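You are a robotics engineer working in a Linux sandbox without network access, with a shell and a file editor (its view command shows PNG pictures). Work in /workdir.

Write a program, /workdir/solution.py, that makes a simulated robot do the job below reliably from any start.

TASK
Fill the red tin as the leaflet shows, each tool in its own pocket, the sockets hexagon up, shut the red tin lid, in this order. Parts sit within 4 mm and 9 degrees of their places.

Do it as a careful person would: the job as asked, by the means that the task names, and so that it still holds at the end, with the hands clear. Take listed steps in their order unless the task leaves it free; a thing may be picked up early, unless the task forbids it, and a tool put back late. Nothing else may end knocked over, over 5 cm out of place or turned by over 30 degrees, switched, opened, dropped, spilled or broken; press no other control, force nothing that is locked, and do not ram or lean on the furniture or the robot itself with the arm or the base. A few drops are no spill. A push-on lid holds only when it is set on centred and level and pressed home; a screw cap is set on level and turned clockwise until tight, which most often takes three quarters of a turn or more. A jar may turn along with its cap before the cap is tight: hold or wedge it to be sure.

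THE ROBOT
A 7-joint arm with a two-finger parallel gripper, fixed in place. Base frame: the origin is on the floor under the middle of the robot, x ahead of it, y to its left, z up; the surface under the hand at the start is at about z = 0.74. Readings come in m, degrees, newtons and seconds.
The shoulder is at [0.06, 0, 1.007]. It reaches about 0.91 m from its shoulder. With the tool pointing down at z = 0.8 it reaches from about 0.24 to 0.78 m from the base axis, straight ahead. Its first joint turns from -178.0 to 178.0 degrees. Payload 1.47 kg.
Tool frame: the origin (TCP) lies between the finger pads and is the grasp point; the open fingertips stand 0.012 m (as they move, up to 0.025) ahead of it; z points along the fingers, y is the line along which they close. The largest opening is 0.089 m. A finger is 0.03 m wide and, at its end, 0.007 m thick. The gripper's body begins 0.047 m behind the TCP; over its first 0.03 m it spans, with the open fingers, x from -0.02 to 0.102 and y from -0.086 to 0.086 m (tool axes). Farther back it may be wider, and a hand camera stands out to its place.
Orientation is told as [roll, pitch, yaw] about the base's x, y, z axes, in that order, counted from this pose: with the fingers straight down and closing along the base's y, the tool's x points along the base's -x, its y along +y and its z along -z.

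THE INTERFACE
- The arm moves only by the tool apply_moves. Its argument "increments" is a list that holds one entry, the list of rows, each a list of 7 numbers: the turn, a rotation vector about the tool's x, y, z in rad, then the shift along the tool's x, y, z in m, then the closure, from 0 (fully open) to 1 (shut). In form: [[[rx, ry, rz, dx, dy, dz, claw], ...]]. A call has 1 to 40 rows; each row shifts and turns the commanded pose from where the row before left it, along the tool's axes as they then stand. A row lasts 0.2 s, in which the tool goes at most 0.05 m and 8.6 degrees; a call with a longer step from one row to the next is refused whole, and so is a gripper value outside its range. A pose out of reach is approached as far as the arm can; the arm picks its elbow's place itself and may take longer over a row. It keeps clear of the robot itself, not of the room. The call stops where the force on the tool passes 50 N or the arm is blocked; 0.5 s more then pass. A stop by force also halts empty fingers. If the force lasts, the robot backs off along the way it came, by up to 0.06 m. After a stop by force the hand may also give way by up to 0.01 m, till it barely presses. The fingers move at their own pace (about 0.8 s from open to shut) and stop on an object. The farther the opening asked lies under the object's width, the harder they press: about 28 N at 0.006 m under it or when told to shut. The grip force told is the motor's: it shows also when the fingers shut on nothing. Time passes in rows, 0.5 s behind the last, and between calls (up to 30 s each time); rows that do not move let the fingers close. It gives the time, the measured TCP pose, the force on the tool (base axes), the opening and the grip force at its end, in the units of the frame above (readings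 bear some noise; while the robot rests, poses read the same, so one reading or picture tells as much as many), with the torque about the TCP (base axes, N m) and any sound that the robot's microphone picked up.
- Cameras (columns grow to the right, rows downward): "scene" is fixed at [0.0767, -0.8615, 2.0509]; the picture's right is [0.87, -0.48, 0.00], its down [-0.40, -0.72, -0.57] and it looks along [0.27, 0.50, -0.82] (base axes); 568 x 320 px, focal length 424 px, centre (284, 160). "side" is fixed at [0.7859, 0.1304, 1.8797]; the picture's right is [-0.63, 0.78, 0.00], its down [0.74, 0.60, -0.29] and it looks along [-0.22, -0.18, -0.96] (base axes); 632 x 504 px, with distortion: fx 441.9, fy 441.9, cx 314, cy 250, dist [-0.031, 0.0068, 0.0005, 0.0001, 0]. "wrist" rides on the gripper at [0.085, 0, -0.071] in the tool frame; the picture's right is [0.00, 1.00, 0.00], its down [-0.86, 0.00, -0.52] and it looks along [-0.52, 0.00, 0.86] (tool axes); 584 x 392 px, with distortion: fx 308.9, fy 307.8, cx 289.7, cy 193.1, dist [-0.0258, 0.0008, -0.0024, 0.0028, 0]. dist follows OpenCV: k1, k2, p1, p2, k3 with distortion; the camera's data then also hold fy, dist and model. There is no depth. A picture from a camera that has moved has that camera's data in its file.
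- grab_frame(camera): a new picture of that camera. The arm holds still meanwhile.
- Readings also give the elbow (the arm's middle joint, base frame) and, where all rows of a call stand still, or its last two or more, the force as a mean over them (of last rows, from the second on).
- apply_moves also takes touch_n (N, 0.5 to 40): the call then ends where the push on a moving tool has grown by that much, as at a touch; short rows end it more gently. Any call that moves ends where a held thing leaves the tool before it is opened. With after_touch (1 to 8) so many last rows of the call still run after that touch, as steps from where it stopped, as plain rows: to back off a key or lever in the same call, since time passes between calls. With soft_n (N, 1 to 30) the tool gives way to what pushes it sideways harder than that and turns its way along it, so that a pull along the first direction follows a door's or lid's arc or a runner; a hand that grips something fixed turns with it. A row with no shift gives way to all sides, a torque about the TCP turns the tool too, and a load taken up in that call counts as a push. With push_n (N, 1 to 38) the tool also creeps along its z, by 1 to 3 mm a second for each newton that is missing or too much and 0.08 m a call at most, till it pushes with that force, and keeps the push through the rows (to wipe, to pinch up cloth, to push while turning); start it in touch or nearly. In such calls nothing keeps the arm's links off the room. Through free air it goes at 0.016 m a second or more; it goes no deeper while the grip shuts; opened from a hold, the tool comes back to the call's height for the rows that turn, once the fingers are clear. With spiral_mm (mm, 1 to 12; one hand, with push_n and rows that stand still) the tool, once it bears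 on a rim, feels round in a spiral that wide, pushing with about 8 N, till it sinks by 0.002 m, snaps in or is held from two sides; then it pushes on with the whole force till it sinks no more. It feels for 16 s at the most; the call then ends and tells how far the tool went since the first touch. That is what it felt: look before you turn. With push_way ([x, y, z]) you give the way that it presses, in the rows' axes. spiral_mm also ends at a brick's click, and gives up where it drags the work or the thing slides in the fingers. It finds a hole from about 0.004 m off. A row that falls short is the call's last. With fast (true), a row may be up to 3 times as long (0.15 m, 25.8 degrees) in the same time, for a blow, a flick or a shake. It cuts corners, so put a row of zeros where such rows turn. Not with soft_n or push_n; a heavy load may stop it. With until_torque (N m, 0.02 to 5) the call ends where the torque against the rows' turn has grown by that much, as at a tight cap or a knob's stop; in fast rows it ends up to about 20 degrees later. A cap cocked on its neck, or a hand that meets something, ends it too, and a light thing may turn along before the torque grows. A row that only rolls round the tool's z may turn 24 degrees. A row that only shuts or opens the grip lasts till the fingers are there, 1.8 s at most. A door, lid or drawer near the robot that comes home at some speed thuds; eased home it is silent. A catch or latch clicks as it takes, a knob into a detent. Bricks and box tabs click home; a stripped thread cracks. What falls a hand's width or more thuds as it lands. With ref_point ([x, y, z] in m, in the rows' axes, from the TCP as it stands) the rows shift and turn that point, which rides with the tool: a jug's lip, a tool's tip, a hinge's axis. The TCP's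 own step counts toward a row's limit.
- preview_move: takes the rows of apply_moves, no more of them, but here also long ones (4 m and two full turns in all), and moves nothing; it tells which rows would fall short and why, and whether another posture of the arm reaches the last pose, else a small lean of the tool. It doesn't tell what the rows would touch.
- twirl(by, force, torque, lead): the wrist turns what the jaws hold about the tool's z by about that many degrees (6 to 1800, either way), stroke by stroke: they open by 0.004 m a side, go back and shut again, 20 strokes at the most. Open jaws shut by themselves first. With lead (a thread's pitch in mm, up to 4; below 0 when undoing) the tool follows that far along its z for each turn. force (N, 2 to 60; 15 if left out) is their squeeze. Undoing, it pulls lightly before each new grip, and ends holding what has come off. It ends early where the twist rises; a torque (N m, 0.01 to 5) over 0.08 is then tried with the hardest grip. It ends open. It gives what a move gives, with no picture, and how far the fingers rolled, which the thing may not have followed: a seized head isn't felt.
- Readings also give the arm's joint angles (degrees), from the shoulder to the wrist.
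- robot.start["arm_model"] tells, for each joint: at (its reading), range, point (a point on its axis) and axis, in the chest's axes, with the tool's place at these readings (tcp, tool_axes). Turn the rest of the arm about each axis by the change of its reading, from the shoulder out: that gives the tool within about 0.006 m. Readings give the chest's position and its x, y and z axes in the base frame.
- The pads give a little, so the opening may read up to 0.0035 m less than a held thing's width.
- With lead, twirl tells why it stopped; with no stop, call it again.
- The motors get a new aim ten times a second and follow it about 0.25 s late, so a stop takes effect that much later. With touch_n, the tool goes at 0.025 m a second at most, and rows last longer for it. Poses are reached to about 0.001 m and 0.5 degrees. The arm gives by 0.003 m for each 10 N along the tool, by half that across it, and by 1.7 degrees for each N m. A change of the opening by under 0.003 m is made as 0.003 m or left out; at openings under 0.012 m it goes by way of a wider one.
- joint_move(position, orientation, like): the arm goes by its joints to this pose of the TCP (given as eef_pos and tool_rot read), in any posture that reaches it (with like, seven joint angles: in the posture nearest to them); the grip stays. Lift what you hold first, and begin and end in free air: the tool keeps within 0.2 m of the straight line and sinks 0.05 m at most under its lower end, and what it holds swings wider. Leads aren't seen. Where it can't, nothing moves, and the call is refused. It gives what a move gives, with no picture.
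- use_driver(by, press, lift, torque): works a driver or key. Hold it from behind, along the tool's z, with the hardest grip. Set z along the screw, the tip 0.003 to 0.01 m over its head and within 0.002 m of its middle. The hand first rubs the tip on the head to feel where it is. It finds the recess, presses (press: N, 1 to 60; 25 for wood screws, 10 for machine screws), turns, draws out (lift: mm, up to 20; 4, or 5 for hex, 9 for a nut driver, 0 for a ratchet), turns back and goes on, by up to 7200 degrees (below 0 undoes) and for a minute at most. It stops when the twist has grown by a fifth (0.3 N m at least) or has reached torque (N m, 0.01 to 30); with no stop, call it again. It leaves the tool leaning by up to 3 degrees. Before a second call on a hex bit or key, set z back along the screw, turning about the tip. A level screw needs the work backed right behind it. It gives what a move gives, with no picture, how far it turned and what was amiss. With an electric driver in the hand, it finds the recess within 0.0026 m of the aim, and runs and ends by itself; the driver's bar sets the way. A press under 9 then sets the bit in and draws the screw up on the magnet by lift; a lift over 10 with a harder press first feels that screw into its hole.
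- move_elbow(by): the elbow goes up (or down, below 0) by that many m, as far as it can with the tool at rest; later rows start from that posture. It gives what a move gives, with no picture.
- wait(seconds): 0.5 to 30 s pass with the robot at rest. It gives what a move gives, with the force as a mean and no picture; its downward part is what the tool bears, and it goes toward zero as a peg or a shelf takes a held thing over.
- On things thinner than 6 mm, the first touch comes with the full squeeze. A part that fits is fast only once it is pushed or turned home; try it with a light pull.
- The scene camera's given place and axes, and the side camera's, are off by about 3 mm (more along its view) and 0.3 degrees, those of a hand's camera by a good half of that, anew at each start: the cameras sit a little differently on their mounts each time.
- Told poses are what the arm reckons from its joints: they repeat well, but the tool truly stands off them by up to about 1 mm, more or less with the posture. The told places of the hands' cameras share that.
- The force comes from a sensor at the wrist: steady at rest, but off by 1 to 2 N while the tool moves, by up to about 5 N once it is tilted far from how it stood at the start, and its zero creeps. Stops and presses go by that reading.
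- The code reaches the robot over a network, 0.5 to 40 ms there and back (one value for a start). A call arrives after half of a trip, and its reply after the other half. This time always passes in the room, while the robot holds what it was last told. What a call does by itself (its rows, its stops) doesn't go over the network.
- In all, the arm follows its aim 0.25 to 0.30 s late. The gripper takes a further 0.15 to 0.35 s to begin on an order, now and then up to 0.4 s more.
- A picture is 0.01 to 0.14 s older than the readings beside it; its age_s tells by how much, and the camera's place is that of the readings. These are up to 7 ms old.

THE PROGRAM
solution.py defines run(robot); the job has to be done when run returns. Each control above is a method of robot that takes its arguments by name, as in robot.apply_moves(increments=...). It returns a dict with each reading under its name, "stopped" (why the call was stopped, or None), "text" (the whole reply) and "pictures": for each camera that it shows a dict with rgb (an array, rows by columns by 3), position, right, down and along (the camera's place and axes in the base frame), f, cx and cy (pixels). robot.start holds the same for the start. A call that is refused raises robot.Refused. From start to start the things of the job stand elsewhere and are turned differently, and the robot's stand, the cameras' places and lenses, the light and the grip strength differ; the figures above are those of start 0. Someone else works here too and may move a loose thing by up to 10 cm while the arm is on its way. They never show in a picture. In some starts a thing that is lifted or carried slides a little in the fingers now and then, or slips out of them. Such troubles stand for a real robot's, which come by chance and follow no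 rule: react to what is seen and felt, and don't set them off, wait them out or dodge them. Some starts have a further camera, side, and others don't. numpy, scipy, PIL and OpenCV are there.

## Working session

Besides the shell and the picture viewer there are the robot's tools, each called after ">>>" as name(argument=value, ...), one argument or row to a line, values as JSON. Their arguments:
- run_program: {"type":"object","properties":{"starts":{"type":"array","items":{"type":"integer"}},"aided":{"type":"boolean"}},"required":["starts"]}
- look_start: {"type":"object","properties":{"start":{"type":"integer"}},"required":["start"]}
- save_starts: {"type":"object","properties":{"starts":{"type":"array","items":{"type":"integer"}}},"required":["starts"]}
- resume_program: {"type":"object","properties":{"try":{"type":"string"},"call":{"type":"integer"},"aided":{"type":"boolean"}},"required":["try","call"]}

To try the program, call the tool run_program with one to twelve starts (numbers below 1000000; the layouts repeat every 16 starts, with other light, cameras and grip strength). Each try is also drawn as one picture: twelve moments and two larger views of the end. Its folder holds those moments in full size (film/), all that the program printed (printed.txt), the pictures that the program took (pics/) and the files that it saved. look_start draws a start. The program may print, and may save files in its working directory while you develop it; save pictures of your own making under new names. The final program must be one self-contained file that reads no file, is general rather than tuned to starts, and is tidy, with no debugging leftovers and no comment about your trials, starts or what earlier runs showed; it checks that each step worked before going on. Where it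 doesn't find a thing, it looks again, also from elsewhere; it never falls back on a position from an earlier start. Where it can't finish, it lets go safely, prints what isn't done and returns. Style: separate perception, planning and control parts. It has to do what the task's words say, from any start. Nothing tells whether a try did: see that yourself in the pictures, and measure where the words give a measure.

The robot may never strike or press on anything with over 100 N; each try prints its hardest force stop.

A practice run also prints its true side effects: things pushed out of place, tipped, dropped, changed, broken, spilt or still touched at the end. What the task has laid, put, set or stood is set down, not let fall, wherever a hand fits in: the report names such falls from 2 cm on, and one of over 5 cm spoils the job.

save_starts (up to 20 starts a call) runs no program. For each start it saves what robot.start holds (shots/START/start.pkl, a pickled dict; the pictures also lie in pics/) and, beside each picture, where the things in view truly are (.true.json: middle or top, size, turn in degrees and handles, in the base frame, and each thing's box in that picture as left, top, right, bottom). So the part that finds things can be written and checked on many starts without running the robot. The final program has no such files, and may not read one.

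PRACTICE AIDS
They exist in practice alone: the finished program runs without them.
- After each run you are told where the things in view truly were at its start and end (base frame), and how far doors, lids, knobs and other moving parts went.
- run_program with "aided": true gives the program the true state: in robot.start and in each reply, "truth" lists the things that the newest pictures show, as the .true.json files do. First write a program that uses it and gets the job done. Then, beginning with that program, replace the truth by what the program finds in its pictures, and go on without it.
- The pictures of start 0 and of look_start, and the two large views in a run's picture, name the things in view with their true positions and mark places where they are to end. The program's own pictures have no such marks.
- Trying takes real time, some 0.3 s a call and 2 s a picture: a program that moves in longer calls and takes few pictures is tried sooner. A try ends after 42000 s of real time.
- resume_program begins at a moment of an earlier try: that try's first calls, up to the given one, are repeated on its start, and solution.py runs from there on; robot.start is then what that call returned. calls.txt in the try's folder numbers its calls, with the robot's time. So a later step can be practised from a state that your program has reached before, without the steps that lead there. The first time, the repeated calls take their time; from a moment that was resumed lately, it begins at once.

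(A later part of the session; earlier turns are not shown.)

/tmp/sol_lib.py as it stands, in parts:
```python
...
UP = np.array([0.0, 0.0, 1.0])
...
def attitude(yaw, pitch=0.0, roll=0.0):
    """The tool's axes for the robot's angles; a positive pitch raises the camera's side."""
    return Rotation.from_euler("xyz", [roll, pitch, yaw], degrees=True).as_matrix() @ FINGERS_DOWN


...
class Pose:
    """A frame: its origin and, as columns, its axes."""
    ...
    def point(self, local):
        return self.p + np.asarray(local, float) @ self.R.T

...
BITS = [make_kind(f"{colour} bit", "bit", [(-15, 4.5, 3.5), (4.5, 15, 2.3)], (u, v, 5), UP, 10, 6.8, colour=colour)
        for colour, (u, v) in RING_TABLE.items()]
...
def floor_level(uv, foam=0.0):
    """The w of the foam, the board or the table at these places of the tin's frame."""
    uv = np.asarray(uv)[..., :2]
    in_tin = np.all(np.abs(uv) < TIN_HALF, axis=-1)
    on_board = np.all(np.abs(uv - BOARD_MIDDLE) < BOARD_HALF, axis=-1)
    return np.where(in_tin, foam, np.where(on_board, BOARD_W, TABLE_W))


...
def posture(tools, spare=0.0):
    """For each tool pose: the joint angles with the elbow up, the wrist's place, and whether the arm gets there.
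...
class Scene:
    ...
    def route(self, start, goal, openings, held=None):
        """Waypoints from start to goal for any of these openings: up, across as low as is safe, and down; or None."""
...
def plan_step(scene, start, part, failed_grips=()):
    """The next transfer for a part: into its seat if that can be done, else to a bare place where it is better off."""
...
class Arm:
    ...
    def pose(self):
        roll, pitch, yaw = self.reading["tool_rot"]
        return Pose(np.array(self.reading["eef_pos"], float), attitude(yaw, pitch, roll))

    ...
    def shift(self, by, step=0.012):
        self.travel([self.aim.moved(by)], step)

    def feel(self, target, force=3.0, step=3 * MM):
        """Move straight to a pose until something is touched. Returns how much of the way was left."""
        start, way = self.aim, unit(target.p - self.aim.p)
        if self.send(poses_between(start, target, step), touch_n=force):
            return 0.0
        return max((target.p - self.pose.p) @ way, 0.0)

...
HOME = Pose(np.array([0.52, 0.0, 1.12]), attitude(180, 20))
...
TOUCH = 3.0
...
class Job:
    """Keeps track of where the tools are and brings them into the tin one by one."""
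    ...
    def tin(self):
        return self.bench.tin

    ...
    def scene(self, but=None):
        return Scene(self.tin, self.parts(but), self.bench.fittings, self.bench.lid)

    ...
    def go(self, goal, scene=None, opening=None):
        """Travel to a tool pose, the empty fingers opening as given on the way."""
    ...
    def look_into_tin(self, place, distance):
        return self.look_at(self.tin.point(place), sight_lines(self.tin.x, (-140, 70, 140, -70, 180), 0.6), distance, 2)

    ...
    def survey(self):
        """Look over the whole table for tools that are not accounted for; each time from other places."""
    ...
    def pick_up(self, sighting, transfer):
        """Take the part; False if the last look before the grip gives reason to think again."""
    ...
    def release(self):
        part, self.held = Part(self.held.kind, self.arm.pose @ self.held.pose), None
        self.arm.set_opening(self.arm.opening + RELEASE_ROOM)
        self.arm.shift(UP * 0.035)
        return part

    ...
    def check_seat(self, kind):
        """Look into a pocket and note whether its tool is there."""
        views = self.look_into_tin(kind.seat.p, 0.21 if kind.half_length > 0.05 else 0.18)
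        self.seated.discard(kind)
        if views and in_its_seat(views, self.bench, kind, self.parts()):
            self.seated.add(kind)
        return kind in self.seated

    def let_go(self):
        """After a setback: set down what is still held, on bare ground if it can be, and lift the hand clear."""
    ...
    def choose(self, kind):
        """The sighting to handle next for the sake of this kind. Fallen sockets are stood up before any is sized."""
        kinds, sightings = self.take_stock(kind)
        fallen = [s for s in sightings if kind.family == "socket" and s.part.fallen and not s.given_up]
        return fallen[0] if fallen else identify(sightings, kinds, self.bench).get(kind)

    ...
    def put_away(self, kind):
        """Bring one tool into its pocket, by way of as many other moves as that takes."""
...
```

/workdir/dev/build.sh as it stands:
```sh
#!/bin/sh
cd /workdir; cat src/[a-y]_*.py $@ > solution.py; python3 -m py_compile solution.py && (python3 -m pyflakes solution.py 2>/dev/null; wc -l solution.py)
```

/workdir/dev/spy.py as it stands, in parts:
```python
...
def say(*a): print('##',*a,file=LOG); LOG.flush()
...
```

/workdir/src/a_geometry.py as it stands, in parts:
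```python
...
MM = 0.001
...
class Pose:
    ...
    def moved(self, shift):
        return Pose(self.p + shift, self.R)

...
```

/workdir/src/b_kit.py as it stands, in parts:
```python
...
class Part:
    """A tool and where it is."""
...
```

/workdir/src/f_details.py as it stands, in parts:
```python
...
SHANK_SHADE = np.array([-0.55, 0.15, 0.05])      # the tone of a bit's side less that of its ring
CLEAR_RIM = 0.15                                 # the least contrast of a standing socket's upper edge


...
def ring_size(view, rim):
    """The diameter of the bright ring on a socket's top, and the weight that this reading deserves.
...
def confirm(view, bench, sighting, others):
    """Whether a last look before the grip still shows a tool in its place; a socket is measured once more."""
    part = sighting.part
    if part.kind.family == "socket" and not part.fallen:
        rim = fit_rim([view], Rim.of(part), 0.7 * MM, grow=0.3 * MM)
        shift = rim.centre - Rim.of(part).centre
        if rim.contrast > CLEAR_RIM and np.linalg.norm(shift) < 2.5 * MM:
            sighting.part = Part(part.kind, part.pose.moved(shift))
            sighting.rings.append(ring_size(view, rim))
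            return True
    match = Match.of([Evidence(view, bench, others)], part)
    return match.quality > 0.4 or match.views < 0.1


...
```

View /tmp/o.png

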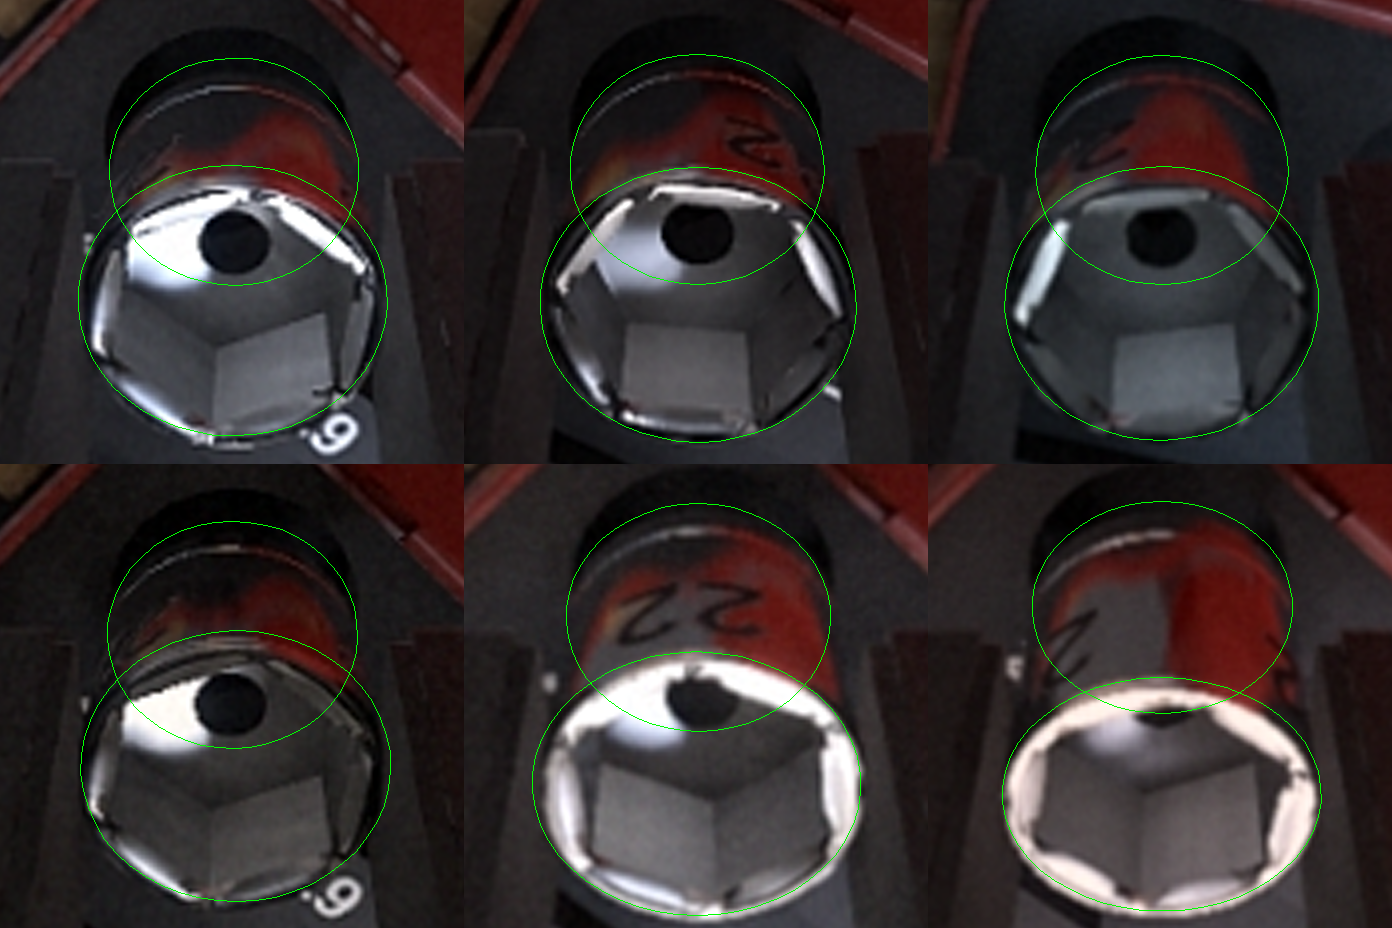

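```bash
cd /workdir && python3 - <<'E'
f='src/f_details.py'; s=open(f).read()
old="""            sighting.part = Part(part.kind, part.pose.moved(shift))
            sighting.rings.append(ring_size(view, rim))
"""
new="""            size, weight = ring_size(view, rim)
            sighting.part = Part(part.kind, part.pose.moved(shift * weight / (weight + PLACE_DOUBT ** -2)))
            sighting.rings.append((size, weight))
"""
assert old in s; s=s.replace(old,new)
old="CLEAR_RIM = 0.15                                 # the least contrast of a standing socket's upper edge\n"
assert old in s; s=s.replace(old,old+"PLACE_DOUBT = 0.35 * MM                          # how well close views from several sides tell a socket's place\n")
open(f,'w').write(s)
E
cat src/a_geometry.py src/b_kit.py | head -330
```

```text
"""Fill the red tin as its leaflet shows, then shut the lid.

The file has five parts: geometry, the kit's dimensions, perception (pictures to poses),
planning (poses to grips and routes) and control (the arm and the job itself).
Lengths are in metres, angles in degrees, forces in newtons.
"""
from contextlib import suppress
from dataclasses import dataclass, field, replace
from functools import cache, cached_property
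from itertools import islice, product

import cv2
import numpy as np
from scipy import ndimage
from scipy.optimize import least_squares, linear_sum_assignment
from scipy.spatial.transform import Rotation

# ======================================================================================
# Geometry
# ======================================================================================

MM = 0.001
UP = np.array([0.0, 0.0, 1.0])
FINGERS_DOWN = np.diag([-1.0, 1.0, -1.0])


def unit(v):
    return v / np.maximum(np.linalg.norm(v, axis=-1, keepdims=True), 1e-12)


def dot(a, b):
    return np.sum(a * b, axis=-1)


def angle_between(a, b):
    return np.degrees(np.arccos(np.clip(dot(unit(a), unit(b)), -1, 1)))


def turn(axis, degrees):
    return Rotation.from_rotvec(np.asarray(axis, float) * np.radians(degrees)).as_matrix()


def attitude(yaw, pitch=0.0, roll=0.0):
    """The tool's axes for the robot's angles; a positive pitch raises the camera's side."""
    return Rotation.from_euler("xyz", [roll, pitch, yaw], degrees=True).as_matrix() @ FINGERS_DOWN


def angles_of(axes):
    """Yaw, pitch and roll of the tool's axes."""
    return Rotation.from_matrix(axes @ FINGERS_DOWN).as_euler("xyz", degrees=True)[::-1]


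def circle(count):
    """Level unit vectors, evenly spread."""
    angles = np.arange(count) * 2 * np.pi / count
    return np.column_stack([np.cos(angles), np.sin(angles), 0 * angles])


def level_normal(axis):
    """A level direction at right angles to each axis."""
    return unit(np.cross(UP, axis) + [0, 1e-9, 0])


@dataclass(frozen=True, eq=False)
class Pose:
    """A frame: its origin and, as columns, its axes."""
    p: np.ndarray
    R: np.ndarray

    @staticmethod
    def along(centre, axis):
        """The frame whose x runs along the axis and whose y is level."""
        x = unit(np.asarray(axis, float))
        y = level_normal(x)
        return Pose(np.asarray(centre, float), np.column_stack([x, y, np.cross(x, y)]))

    def __matmul__(self, other):
        return Pose(self.point(other.p), self.R @ other.R)

    def inverse(self):
        return Pose(-self.p @ self.R, self.R.T)

    def point(self, local):
        return self.p + np.asarray(local, float) @ self.R.T

    def local(self, world):
        return (np.asarray(world, float) - self.p) @ self.R

    def moved(self, shift):
        return Pose(self.p + shift, self.R)

    @property
    def x(self):
        return self.R[:, 0]

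    @property
    def y(self):
        return self.R[:, 1]

    @property
    def z(self):
        return self.R[:, 2]


@dataclass(frozen=True, eq=False)
class Solid:
    """A box, or a cylinder along its frame's x."""
    frame: Pose
    half: np.ndarray
    round: bool = False

    @staticmethod
    def between(frame, low, high, round=False):
        low, high = np.array(low, float), np.array(high, float)
        return Solid(Pose(frame.point((low + high) / 2), frame.R), (high - low) / 2, round)

    def grown(self, by):
        return replace(self, half=self.half + by)

    def corners(self):
        across = circle(12)[:, :2] if self.round else list(product((-1, 1), repeat=2))
        return self.frame.point(self.half * [(end, y, z) for end in (-1, 1) for y, z in across])

    def distance(self, points):
        """Signed distance of points from the surface."""
        q = np.abs(self.frame.local(points))
        if self.round:
            gap = np.stack([q[..., 0] - self.half[0], np.hypot(q[..., 1], q[..., 2]) - self.half[1]], -1)
        else:
            gap = q - self.half
        return np.linalg.norm(np.maximum(gap, 0), axis=-1) + np.minimum(gap.max(-1), 0)

    def met_by(self, origin, rays):
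        """Which rays from the origin pass through the solid's box."""
        start, heading = self.frame.local(origin), rays @ self.frame.R + 1e-9
        middle, spread = -start / heading, self.half / np.abs(heading)
        return np.maximum((middle - spread).max(-1), 0) < (middle + spread).min(-1)


# ======================================================================================
# The kit. Places are given in the tin's frame: the origin lies in the middle of the
# foam's top, u runs toward the hinge, v along it, and w upward.
# ======================================================================================

NOMINAL_TABLE_Z = 0.74
TABLE_W, BOARD_W, RIM_W = -29.3 * MM, -17.3 * MM, 2.7 * MM
TIN_HALF = np.array([80, 146]) * MM
BOARD_MIDDLE, BOARD_HALF = np.array([62, 0]) * MM, np.array([160, 360]) * MM
TROUGH, TROUGH_W = np.array([-68.0, 31.4, 26.0, 79.5]) * MM, -12 * MM     # room for the fingers: its u and v limits
LEAFLET_FOOT_U, LEAFLET_LEAN, WALL_U, WALL_V = 228 * MM, 28.0, 430 * MM, 605 * MM
LEAFLET_FROM_V = 170 * MM
RACK_HEIGHT, REST_HEIGHT = 11 * MM, 15 * MM       # of the wooden fittings on the board
RACK_HOLE = 9 * MM                                # its depth
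RACK_LENGTH = 60 * MM                             # a fitting longer than this is the rack for the bits
HINGE = np.array([81 * MM, 0, RIM_W])
LID_OPEN, LID_UPRIGHT, LID_AJAR = 130.0, 80.0, 4.0         # angles at which the lid is left
LID_LENGTH, LID_DEPTH = 161 * MM, 24.2 * MM
BEHIND_LID = np.array([(95, 225), (-160, 160)]) * MM        # u and v limits of the ground that the open lid hangs over
TAB, TAB_WIDTH = np.array([-167.5, 0, 5]) * MM, 34 * MM     # the tab, in the lid's frame
GROOVE = np.array([-3.4, 0, 20.7]) * MM                     # the lid's inner corner along the hinge, where things come to rest
GROOVE_WIDTH = 60 * MM                                      # how much of the lid's inside counts to it

# Size, outer diameter, diameter along the middle of the rim, v of the pocket and v of its printed number, in mm.
SOCKET_TABLE = ((22, 29.7, 27.7, 119.7, 119.76), (19, 26.1, 24.05, 81.9, 81.54), (17, 23.7, 21.55, 47.2, 47.34),
                (15, 21.4, 19.2, 14.9, 14.52), (14, 20.1, 18.0, -15.6, -16.03), (13, 18.8, 16.65, -44.8, -45.26),
                (12, 17.8, 15.55, -72.85, -73.22), (11, 17.0, 14.5, -100.05, -100.11), (10, 16.2, 13.5, -126.4, -126.85))
SOCKET_U, NUMBER_U = 57.9, 37.4
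RING_TABLE = {"red": (16, -78), "yellow": (16, -102), "green": (16, -126),
              "blue": (-16, -78), "orange": (-16, -102), "white": (-16, -126)}
RING_RADIUS, RING_HOLE = 8 * MM, 4.05 * MM
NUMBER_MARKS = np.array([(NUMBER_U, row[-1], 0) for row in SOCKET_TABLE]) * MM
RING_MARKS = np.array([(u, v, 0) for u, v in RING_TABLE.values()]) * MM
MARKS = np.vstack([NUMBER_MARKS, RING_MARKS])


@dataclass(frozen=True, eq=False)
class Kind:
    """One tool of the set. Its own x axis points to the hexagon, tip, head or collar."""
    name: str
    family: str
    body: np.ndarray        # cylinders along the axis: from, to, radius
    seat: Pose              # where it belongs, in the tin's frame
    sink: float             # how deep it lies in the foam there
    grip_width: float       # the opening read when it is held
    grip_at: float = 0.0    # where along the axis a long tool is held
    head: tuple = ()        # a ratchet's head: place along the axis, radius, half height
    ring: float = 0.0       # a socket's diameter along the middle of its rim
    colour: str = ""

    @property
    def upright(self):
        return self.family in ("socket", "bit")

    @property
    def half_length(self):
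        return -self.body[0, 0]

    @property
    def radius(self):
        return self.body[:, 2].max()


def make_kind(name, family, body, centre, axis, sink, grip_width, grip_at=0, head=(), **more):
    return Kind(name, family, np.array(body, float) * MM, Pose.along(np.array(centre) * MM, axis),
                sink * MM, grip_width * MM, grip_at * MM, tuple(x * MM for x in head), **more)


SOCKETS = [make_kind(f"{size} mm socket", "socket", [(-15, 15, d / 2)], (SOCKET_U, v, 3), UP, 12, d + 0.1, ring=ring * MM)
           for size, d, ring, v, _ in SOCKET_TABLE]
BITS = [make_kind(f"{colour} bit", "bit", [(-15, 4.5, 3.5), (4.5, 15, 2.3)], (u, v, 5), UP, 10, 6.8, colour=colour)
        for colour, (u, v) in RING_TABLE.items()]
RATCHETS = [make_kind("large ratchet", "ratchet", [(-92.5, -17, 7.5), (-17, 61, 5.7)], (14.1, 43.4, -1),
                      (0, -1, 0), 8.5, 14.9, -20.5, (76.5, 16, 7.5)),
            make_kind("small ratchet", "ratchet", [(-70, -13, 6), (-13, 46, 4.6)], (-20.05, 63.6, -1),
                      (0, 1, 0), 7, 11.9, -20, (58, 12, 6))]
EXTENSIONS = [make_kind("long extension", "extension", [(-75, -64, 4.9), (-64, 51, 5.6), (51, 75, 8.65)],
                        (-51.9, 59.8, -0.3), (0, 1, 0), 9, 10.8, -3),
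              make_kind("short extension", "extension", [(-37.5, -26.5, 4.9), (-26.5, 13.5, 5.6), (13.5, 37.5, 8.65)],
                        (-51.9, -79.5, -0.3), (0, 1, 0), 9, 10.8, -6)]
LEAFLET_STEPS = [SOCKETS[:4], SOCKETS[4:], BITS, RATCHETS, EXTENSIONS]
LEAFLET_ORDER = [kind for step in LEAFLET_STEPS for kind in step]


@dataclass(frozen=True, eq=False)
class Part:
    """A tool and where it is."""
    kind: Kind
    pose: Pose
    sky: tuple = (0, 0, 1)      # the way to the open, whose light its chrome mirrors

    @property
    def standing(self):
        return abs(self.pose.x[2]) > 0.8

    @property
    def fallen(self):
        """Whether a socket or bit lies on its side or stands on its head."""
        return self.kind.upright and self.pose.x[2] <= 0.8

    def reversed(self):
        return replace(self, pose=Pose.along(self.pose.p, -self.pose.x))

    def at_home(self, tin):
        """Whether it is down in its pocket, the right way round."""
        seat = tin @ self.kind.seat
        off = self.pose.p - seat.p
        askew = angle_between(self.pose.x, seat.x) > (9 if self.kind.upright else 4.5)
        return np.linalg.norm(off[:2]) < 4 * MM and -5 * MM < off[2] < 3 * MM and not askew


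def part_solids(part):
    """Cylinders that make up a part."""
    solids = [Solid.between(part.pose, (a, -r, -r), (b, r, r), round=True) for a, b, r in part.kind.body]
    if part.kind.head:
        place, radius, half = part.kind.head
        drive = part.pose @ Pose(np.array([place, 0, 0]), turn((0, 1, 0), -90))
        solids.append(Solid.between(drive, (-half, -radius, -radius), (21 * MM, radius, radius), round=True))
    return solids


def floor_level(uv, foam=0.0):
    """The w of the foam, the board or the table at these places of the tin's frame."""
    uv = np.asarray(uv)[..., :2]
    in_tin = np.all(np.abs(uv) < TIN_HALF, axis=-1)
    on_board = np.all(np.abs(uv - BOARD_MIDDLE) < BOARD_HALF, axis=-1)
    return np.where(in_tin, foam, np.where(on_board, BOARD_W, TABLE_W))


def in_trough(uv):
    return np.all((TROUGH[::2] < uv[:2]) & (uv[:2] < TROUGH[1::2]))


def is_rack(fitting):
    return fitting.half.max() > RACK_LENGTH / 2


def lid_frame(tin, angle):
    """The lid at an angle: x runs from its free edge to the hinge, z out of its top."""
    return tin @ Pose(HINGE, turn((0, 1, 0), angle))


def in_groove(tin, point):
    x, y, z = lid_frame(tin, LID_OPEN).local(point)
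    return -GROOVE_WIDTH < x < 0 and abs(y) < TIN_HALF[1] and 0 < z < LID_DEPTH


def behind_lid(tin, part):
    place = tin.local(part.pose.p)[:2]
    return np.all((BEHIND_LID[:, 0] < place) & (place < BEHIND_LID[:, 1])) and not in_groove(tin, part.pose.p)


def board_solid(tin):
    return Solid.between(tin, (*(BOARD_MIDDLE - BOARD_HALF), TABLE_W), (*(BOARD_MIDDLE + BOARD_HALF), BOARD_W))


def tin_solid(tin):
    return Solid.between(tin, (*-TIN_HALF, BOARD_W), (*TIN_HALF, RIM_W))


def lid_solid(tin, angle):
    return Solid.between(lid_frame(tin, angle), (-LID_LENGTH, -TIN_HALF[1], 0), (0, TIN_HALF[1], LID_DEPTH))


def leaflet_solid(tin, v_from=-WALL_V):
    foot = tin @ Pose(np.array([LEAFLET_FOOT_U, 0, TABLE_W]), turn((0, 1, 0), LEAFLET_LEAN))
    return Solid.between(foot, (0, v_from, 0), (0.1, WALL_V, 0.31))


# The hand, in the tool's frame.
FULL_OPENING = 88.8 * MM
PAD_HALF, FINGER_END = 15 * MM, 7 * MM       # half of a finger's width, and its thickness at the end
CAMERA_MOUNT = np.array([0.0857, 0.0, -0.0713])
CAMERA_LOOKS = unit(np.array([-0.52, 0.0, 0.86]))


def fingertip_reach(opening):
    """How far the fingertips stand ahead of the TCP; they swing on links."""
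    return np.sqrt(0.055 ** 2 - (0.035465 - (FULL_OPENING - opening) / 2) ** 2) - 0.0299
```

```bash
cd /workdir && cat src/r_arm.py src/t_lid.py; ls dev | tr '\n' ' '
```

```text
# ======================================================================================
# Control: the arm
# ======================================================================================

class Setback(Exception):
    """A step did not work; the job looks again and goes on from what it finds."""


class Arm:
    """Moves the tool through poses in the base frame and keeps track of the commanded pose."""

    def __init__(self, robot):
        self.robot, self.reading = robot, robot.start
        self.aim, self.claw = self.pose, 1 - self.opening / FULL_OPENING
        self.mount = np.zeros(6)
        self.clicks = 0

    @property
    def pose(self):
        roll, pitch, yaw = self.reading["tool_rot"]
        return Pose(np.array(self.reading["eef_pos"], float), attitude(yaw, pitch, roll))

    @property
    def opening(self):
        return self.reading["gripper_width"]

    def look(self):
        return View(self.robot.grab_frame(camera="wrist")["pictures"]["wrist"], self.opening, self.mount)

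    def send(self, poses, **options):
        """Run through the poses, one a row. False if the robot stopped on the way."""
        rows, last = [], self.aim
        for pose in poses:
            step, last = last.inverse() @ pose, pose
            rows.append([*Rotation.from_matrix(step.R).as_rotvec().tolist(), *step.p.tolist(), float(self.claw)])
        for first in range(0, len(rows), 40):
            self.reading = self.robot.apply_moves(increments=[rows[first:first + 40]], **options)
            self.clicks += "click" in str(self.reading.get("heard"))
            if self.reading["stopped"]:
                self.aim = self.pose
                return False
        off = last.inverse() @ self.pose
        if np.linalg.norm(off.p) > 3 * MM or Rotation.from_matrix(off.R).magnitude() > np.radians(1.2):
            self.aim = self.pose
        elif np.linalg.norm(last.p - self.aim.p) > 2 * MM:
            self.aim = last.moved((self.pose.p - last.p) / 2)
        else:
            self.aim = last
        return np.linalg.norm(off.p) < 6 * MM

    def travel(self, waypoints, step=0.035, opening=None):
        """Go through free air, pausing at each corner so that it is not cut, and come out with that opening."""
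        poses, last = [], self.aim
        if opening is not None and abs(opening - self.opening) > 2 * MM:
            self.travel(waypoints[:1], step)
            self.set_opening(opening)
            waypoints, last = waypoints[1:], self.aim
        for point in waypoints:
            leg = poses_between(last, point, step)
            if np.linalg.norm(point.p - last.p) > 0.2 * MM or not np.allclose(point.R, last.R, atol=1e-3):
                poses += leg + [point]
            last = point
        arrived = self.send(poses + [last])
        if not arrived and not self.reading["stopped"] and np.linalg.norm(self.aim.p - last.p) < 15 * MM:
            arrived = self.send([last, last])       # it has only drifted over a long way
        if not arrived:
            raise Setback(f"the arm fell short of its way ({self.reading['stopped'] or 'out of reach'})")

    def shift(self, by, step=0.012):
        self.travel([self.aim.moved(by)], step)

    def feel(self, target, force=3.0, step=3 * MM):
        """Move straight to a pose until something is touched. Returns how much of the way was left."""
        start, way = self.aim, unit(target.p - self.aim.p)
        if self.send(poses_between(start, target, step), touch_n=force):
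            return 0.0
        return max((target.p - self.pose.p) @ way, 0.0)

    def set_opening(self, opening):
        self.claw = float(np.clip(1 - opening / FULL_OPENING, 0, 1))
        self.send([self.aim])

    def unwind(self, tool):
        """Go to a pose in free air by the joints, into the plain posture with the elbow up."""
        yaw, pitch, roll = angles_of(tool.R)
        self.reading = self.robot.joint_move(position=tool.p.tolist(), orientation=[roll, pitch, yaw],
                                             like=posture([tool])[0][0].tolist())
        self.aim = self.pose if self.reading["stopped"] else tool

    @property
    def swivel(self):
        """How far the elbow has swung aside."""
        return abs(self.reading["joint angles"][2])

    def raise_elbow(self):
        self.reading = self.robot.move_elbow(by=0.2)
        self.aim = self.pose


# ======================================================================================
# Control: the lid
# ======================================================================================

PRESS_SPOT = np.array([-140 * MM, 0, LID_DEPTH])        # in the lid's frame


def see_lid(job):
    """The lid's angle from a look from above: the one it was left at, unless the picture clearly says otherwise."""
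    job.go(Pose(job.tin.point((-0.1, 0, 0.3)), job.tin.R @ attitude(180, 25)), opening=FULL_OPENING)
    seen = lid_angle(job.arm.look(), job.tin)
    if abs(seen - job.bench.lid) >= 6:
        job.bench = replace(job.bench, lid=seen)
    return job.bench.lid


def swing_lid(job, start, end):
    """Take the lid by the edges of its tab, if the tab is there, and swing it."""
    arm, tools = job.arm, lid_swing(job.tin, start, end)
    if tools is None:
        raise Setback("the lid is out of reach")
    job.go(tools[0], opening=TAB_WIDTH + 10 * MM)
    if arm.feel(tools[1], 4, 4 * MM) < 3 * MM:
        arm.set_opening(0)
    holding = abs(arm.opening - TAB_WIDTH) < 4 * MM
    if holding:
        arm.send(tools[2:-1] + [tools[-2]], soft_n=5)
        job.bench = replace(job.bench, lid=end)
    arm.set_opening(TAB_WIDTH + 10 * MM)
    arm.aim = arm.pose          # the arm has given way to the lid's arc
    arm.shift(tools[-1].p - tools[-2].p if holding else tools[0].p - tools[1].p)


def turn_lid(job, goal):
    """Bring the lid to an angle, with a new grip at the upright if the way is long. False if it does not get there."""
    for miss in (0, 0, 0, 2, -2, 4, -4):
        with suppress(Setback):
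            angle = see_lid(job)
            if angle == goal or max(angle, goal) < 15:
                return True
            swing_lid(job, angle + miss, LID_UPRIGHT if abs(angle - goal) > 91 else goal)
    return False


def press_lid(job, latched):
    """Press the lid down with the closed fingers, harder each time, until it has clicked and stays down."""
    arm, clicks = job.arm, job.arm.clicks
    home = Pose(lid_frame(job.tin, 0).point(PRESS_SPOT) + UP * fingertip_reach(0), job.tin.R @ attitude(180))
    job.go(home.moved(UP * 0.07), opening=0)
    for force in (10, 22, 38):
        arm.feel(home.moved(-UP * 0.025), force)
        arm.shift(UP * 0.015)
        arm.feel(home.moved(-UP * 5 * MM), 2, 1.5 * MM)
        down = abs(arm.pose.p[2] - home.p[2]) < 1.8 * MM
        if down and (latched or arm.clicks > clicks):
            break
    arm.shift(UP * 0.12)
    return down


def shut_lid(job):
    """Swing the lid over, ease it down and press it home."""
    clicks = job.arm.clicks
    return turn_lid(job, LID_AJAR) and press_lid(job, job.arm.clicks > clicks)


def run(robot):
    job, shut = Job(robot), False
    try:
        job.get_bearings()
        job.fill()
        shut = not job.missing and shut_lid(job)
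    except (Setback, robot.Refused) as trouble:
        print(f"Stopped: {trouble}")
        if job.bench is not None:
            job.let_go()
    if job.missing:
        print("Not in the tin: " + ", ".join(kind.name for kind in job.missing))
    if not shut:
        print("The lid is not shut.")
an.sh anom.py ba.py base.py bias.py bitq.py build.sh cal.pkl cam.py chaos.py ed.py ends.py exp1.py exp2.py exp3.py fing.py he0.npy lib.py lidtest.py lint.py log.sh meas.py mont.py moves.py ortho.npy probe_an.py ratest.py sc.sh scen_back.py scen_lid.py scen_probe.py scen_settle.py scenario.py seatq.py seatq2.py seatq3.py seatq4.py sh.sh sheet.py show.py slips.py spy.py t_138.py t_139.py t_140.py t_152.py t_153.py t_198.py t_b1.py t_b2.py t_b3.py t_cal.py t_close.py t_det.py t_drag.py t_drag2.py t_end.py t_ev.py t_fg.py t_g2.py t_gp.py t_look.py t_mask.py t_nop.py t_ortho.py t_picks.py t_plan.py t_plan2.py t_plan3.py t_plan4.py t_prof.py t_q.py t_ridge.py t_rim.py t_seat.py t_seats.py t_sh.py t_sh2.py t_slide.py t_st.py t_study.py t_top.py t_top2.py t_ul.py t_ul2.py t_w.py t_why.py t_zoom.py taps.py tins.py tins2.py zoom.py 
```

```bash
cd /workdir && cat dev/scenario.py; echo -------; cat dev/chaos.py; echo ------; cat dev/scen_probe.py | head -40
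```

```text
# ---- development: lay bits in awkward places on purpose, then let the job fetch them
PIC_LIMIT=420
SCEN={-232:[(114,200,270,1),(14,5,90,0),(-20,10,90,0),(112,300,180,1)],
      -132:[(-52,5,90,0),(14,112,90,0),(115,205,270,0),(160,260,270,1)],
      -82:[(-20,105,90,0),(14,112,90,0),(112,260,180,0),(60,366,180,1)],
      -182:[(-52,110,90,0),(14,-33,90,0),(115,200,270,1),(-20,105,90,0)]}
def fill(s):
    s.survey(); arm=s.arm
    for kind,(u,v,yaw,force) in zip(BITS[3:]+BITS[:3],SCEN[min(SCEN,key=lambda y:abs(y-s.tin.p[1]*1e3))]):
        SPY[0].kind=kind.name.replace(' ','')[:9]
        with suppress(Setback):
            sighting=s.choose(kind); t=plan_step(s.scene(sighting),HOME,Part(kind,sighting.part.pose))
            if not s.pick_up(sighting,t): continue
            for y,pitch in product((yaw,yaw+180),(58,50,42)):
                R=s.tin.R@attitude(y,pitch); c=s.tin.point((u*MM,v*MM,floor_level((u*MM,v*MM))+.016))
                tool=Pose(c-R@s.held.pose.p,R)
                if s.scene().route(arm.aim,tool.moved(UP*.03),[arm.opening],s.held) and posture([tool])[2][0]: break
            s.go(tool.moved(UP*.03)); arm.feel(tool.moved(-UP*.012),TOUCH,2*MM); arm.shift(UP*.001); s.release()
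            say('SCENARIO',kind.name,u,v)
        if s.held is not None: s.let_go()
        real=globals()['plan_step']; first=[force]
        def once(sc,st,p,*a):
            if first[0] and not p.standing: first[0]=0; return None
            return real(sc,st,p,*a)
        globals()['plan_step']=once
        s.put_away(kind); globals()['plan_step']=real
        if kind not in s.seated: break
Job.fill=fill
-------

# ---- development: let some parts fall on purpose, to exercise the recovery
PIC_LIMIT=1000
class Chaos:
    def __init__(s,r):
        s.r=r; s.start=r.start; s.Refused=r.Refused; s.rng=np.random.default_rng(int(abs(r.start['eef_pos'][0]*1e4+r.start['eef_pos'][1]*1e7))); s.done=set(); s.left=None; s.was=False
    def __getattr__(s,name):
        def call(**kw):
            spy=SPY[0]; j=spy.job; held=j is not None and j.held is not None
            if held and not s.was:
                s.left=None
                if spy.kind not in s.done:
                    s.done.add(spy.kind)
                    if s.rng.random()<0.55: s.left=s.rng.uniform(0.02,0.13)
            s.was=held
            if name=='apply_moves' and held and s.left is not None and 'touch_n' not in kw:
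                rows=[list(r) for r in kw['increments'][0]]
                for k,row in enumerate(rows):
                    s.left-=np.linalg.norm(row[3:6])
                    if s.left<0:
                        s.left=None; wide=float(1-(j.arm.opening+0.008)/FULL_OPENING); k=max(k-1,0)
                        rows=rows[:k]+[r[:6]+[wide] for r in rows[k:k+3]]+[[0.0]*6+[wide]]*2
                        s.r.apply_moves(increments=[rows[:40]])
                        d=dict(s.r.apply_moves(increments=[[[0.0]*6+[1.0]]])); d['stopped']='CHAOS: the held thing left the tool'
                        return d
            return getattr(s.r,name)(**kw)
        return call
_run2=run
def run(robot): _run2(Chaos(robot))
------

PIC_LIMIT=330
RNG=np.random.default_rng(int(_time.time()))
_insert=Job.insert
def insert(s,transfer):
    arm,kind=s.arm,s.held.kind; step=(1.0,2.5)[BITS.index(kind)%2]*MM
    s.go(transfer.place.moved(UP*ABOVE)); goal=s.follow_tin()@(s.tin.inverse()@transfer.goal)
    place=transfer.place.moved(goal.p-(transfer.place@s.held.pose).p)
    def tilt():
        arm.look(); return next(t['tilt'] for n,t in SPY[0].truth.items() if kind_of(n) is kind)
    t0=tilt()
    for i in range(9):
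        off=np.r_[RNG.uniform(-1,1,2),0]*MM
        arm.travel([place.moved(off+UP*(kind.sink+4*MM))],0.012)
        short=s.lower(place.moved(off),step)
        arm.travel([Pose(np.r_[arm.aim.p[:2],place.p[2]+kind.sink+4*MM],arm.aim.R)],0.012); arm.travel([transfer.place.moved(UP*ABOVE)],0.012)
        t1=tilt(); say('PROBE',kind.colour,round(angles_of(place.R)[0]),step*1e3,*np.round(off[:2]*1e3,2),round(short*1e3,1),t0,t1); t0=t1
    _insert(s,transfer)
Job.insert=insert
def fill(s):
    s.survey()
    for kind in BITS: s.put_away(kind)
Job.fill=fill
```

```bash
cd /workdir && cat > dev/scen_across.py <<'E'

# ---- development: lay a bit across the bit pockets on purpose, then let the job put it right
PIC_LIMIT=260
SCEN={-232:(1,16,-112,90),-132:(4,-16,-108,270),-82:(2,10,-124,180),-182:(1,16,-112,90),-32:(3,-10,-80,180)}
def fill(s):
    s.survey(); arm=s.arm
    n,u,v,yaw=SCEN[min(SCEN,key=lambda y:abs(y-s.tin.p[1]*1e3))]
    for kind in BITS[:n]: s.put_away(kind)
    kind=BITS[n]; SPY[0].kind=kind.name.replace(' ','')[:9]
    with suppress(Setback):
        sighting=s.choose(kind); t=plan_step(s.scene(sighting),HOME,Part(kind,sighting.part.pose))
        s.pick_up(sighting,t)
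        for y,pitch in product((yaw,yaw+180),(58,50,42)):
            R=s.tin.R@attitude(y,pitch); c=s.tin.point((u*MM,v*MM,floor_level((u*MM,v*MM))+.016))
            tool=Pose(c-R@s.held.pose.p,R)
            if s.scene().route(arm.aim,tool.moved(UP*.03),[arm.opening],s.held) and posture([tool])[2][0]: break
        s.go(tool.moved(UP*.03)); arm.feel(tool.moved(-UP*.012),TOUCH,2*MM); arm.shift(UP*.001); s.release()
        say('SCENARIO',kind.name,u,v)
    if s.held is not None: s.let_go()
    s.check_seat(kind)
    for kind in BITS*2:
        if kind not in s.seated: s.put_away(kind)
    s.look_into_tin((0,-0.1,0),0.18)
Job.fill=fill
E
dev/build.sh dev/spy.py dev/scen_across.py
```

```text
2263 solution.py
```

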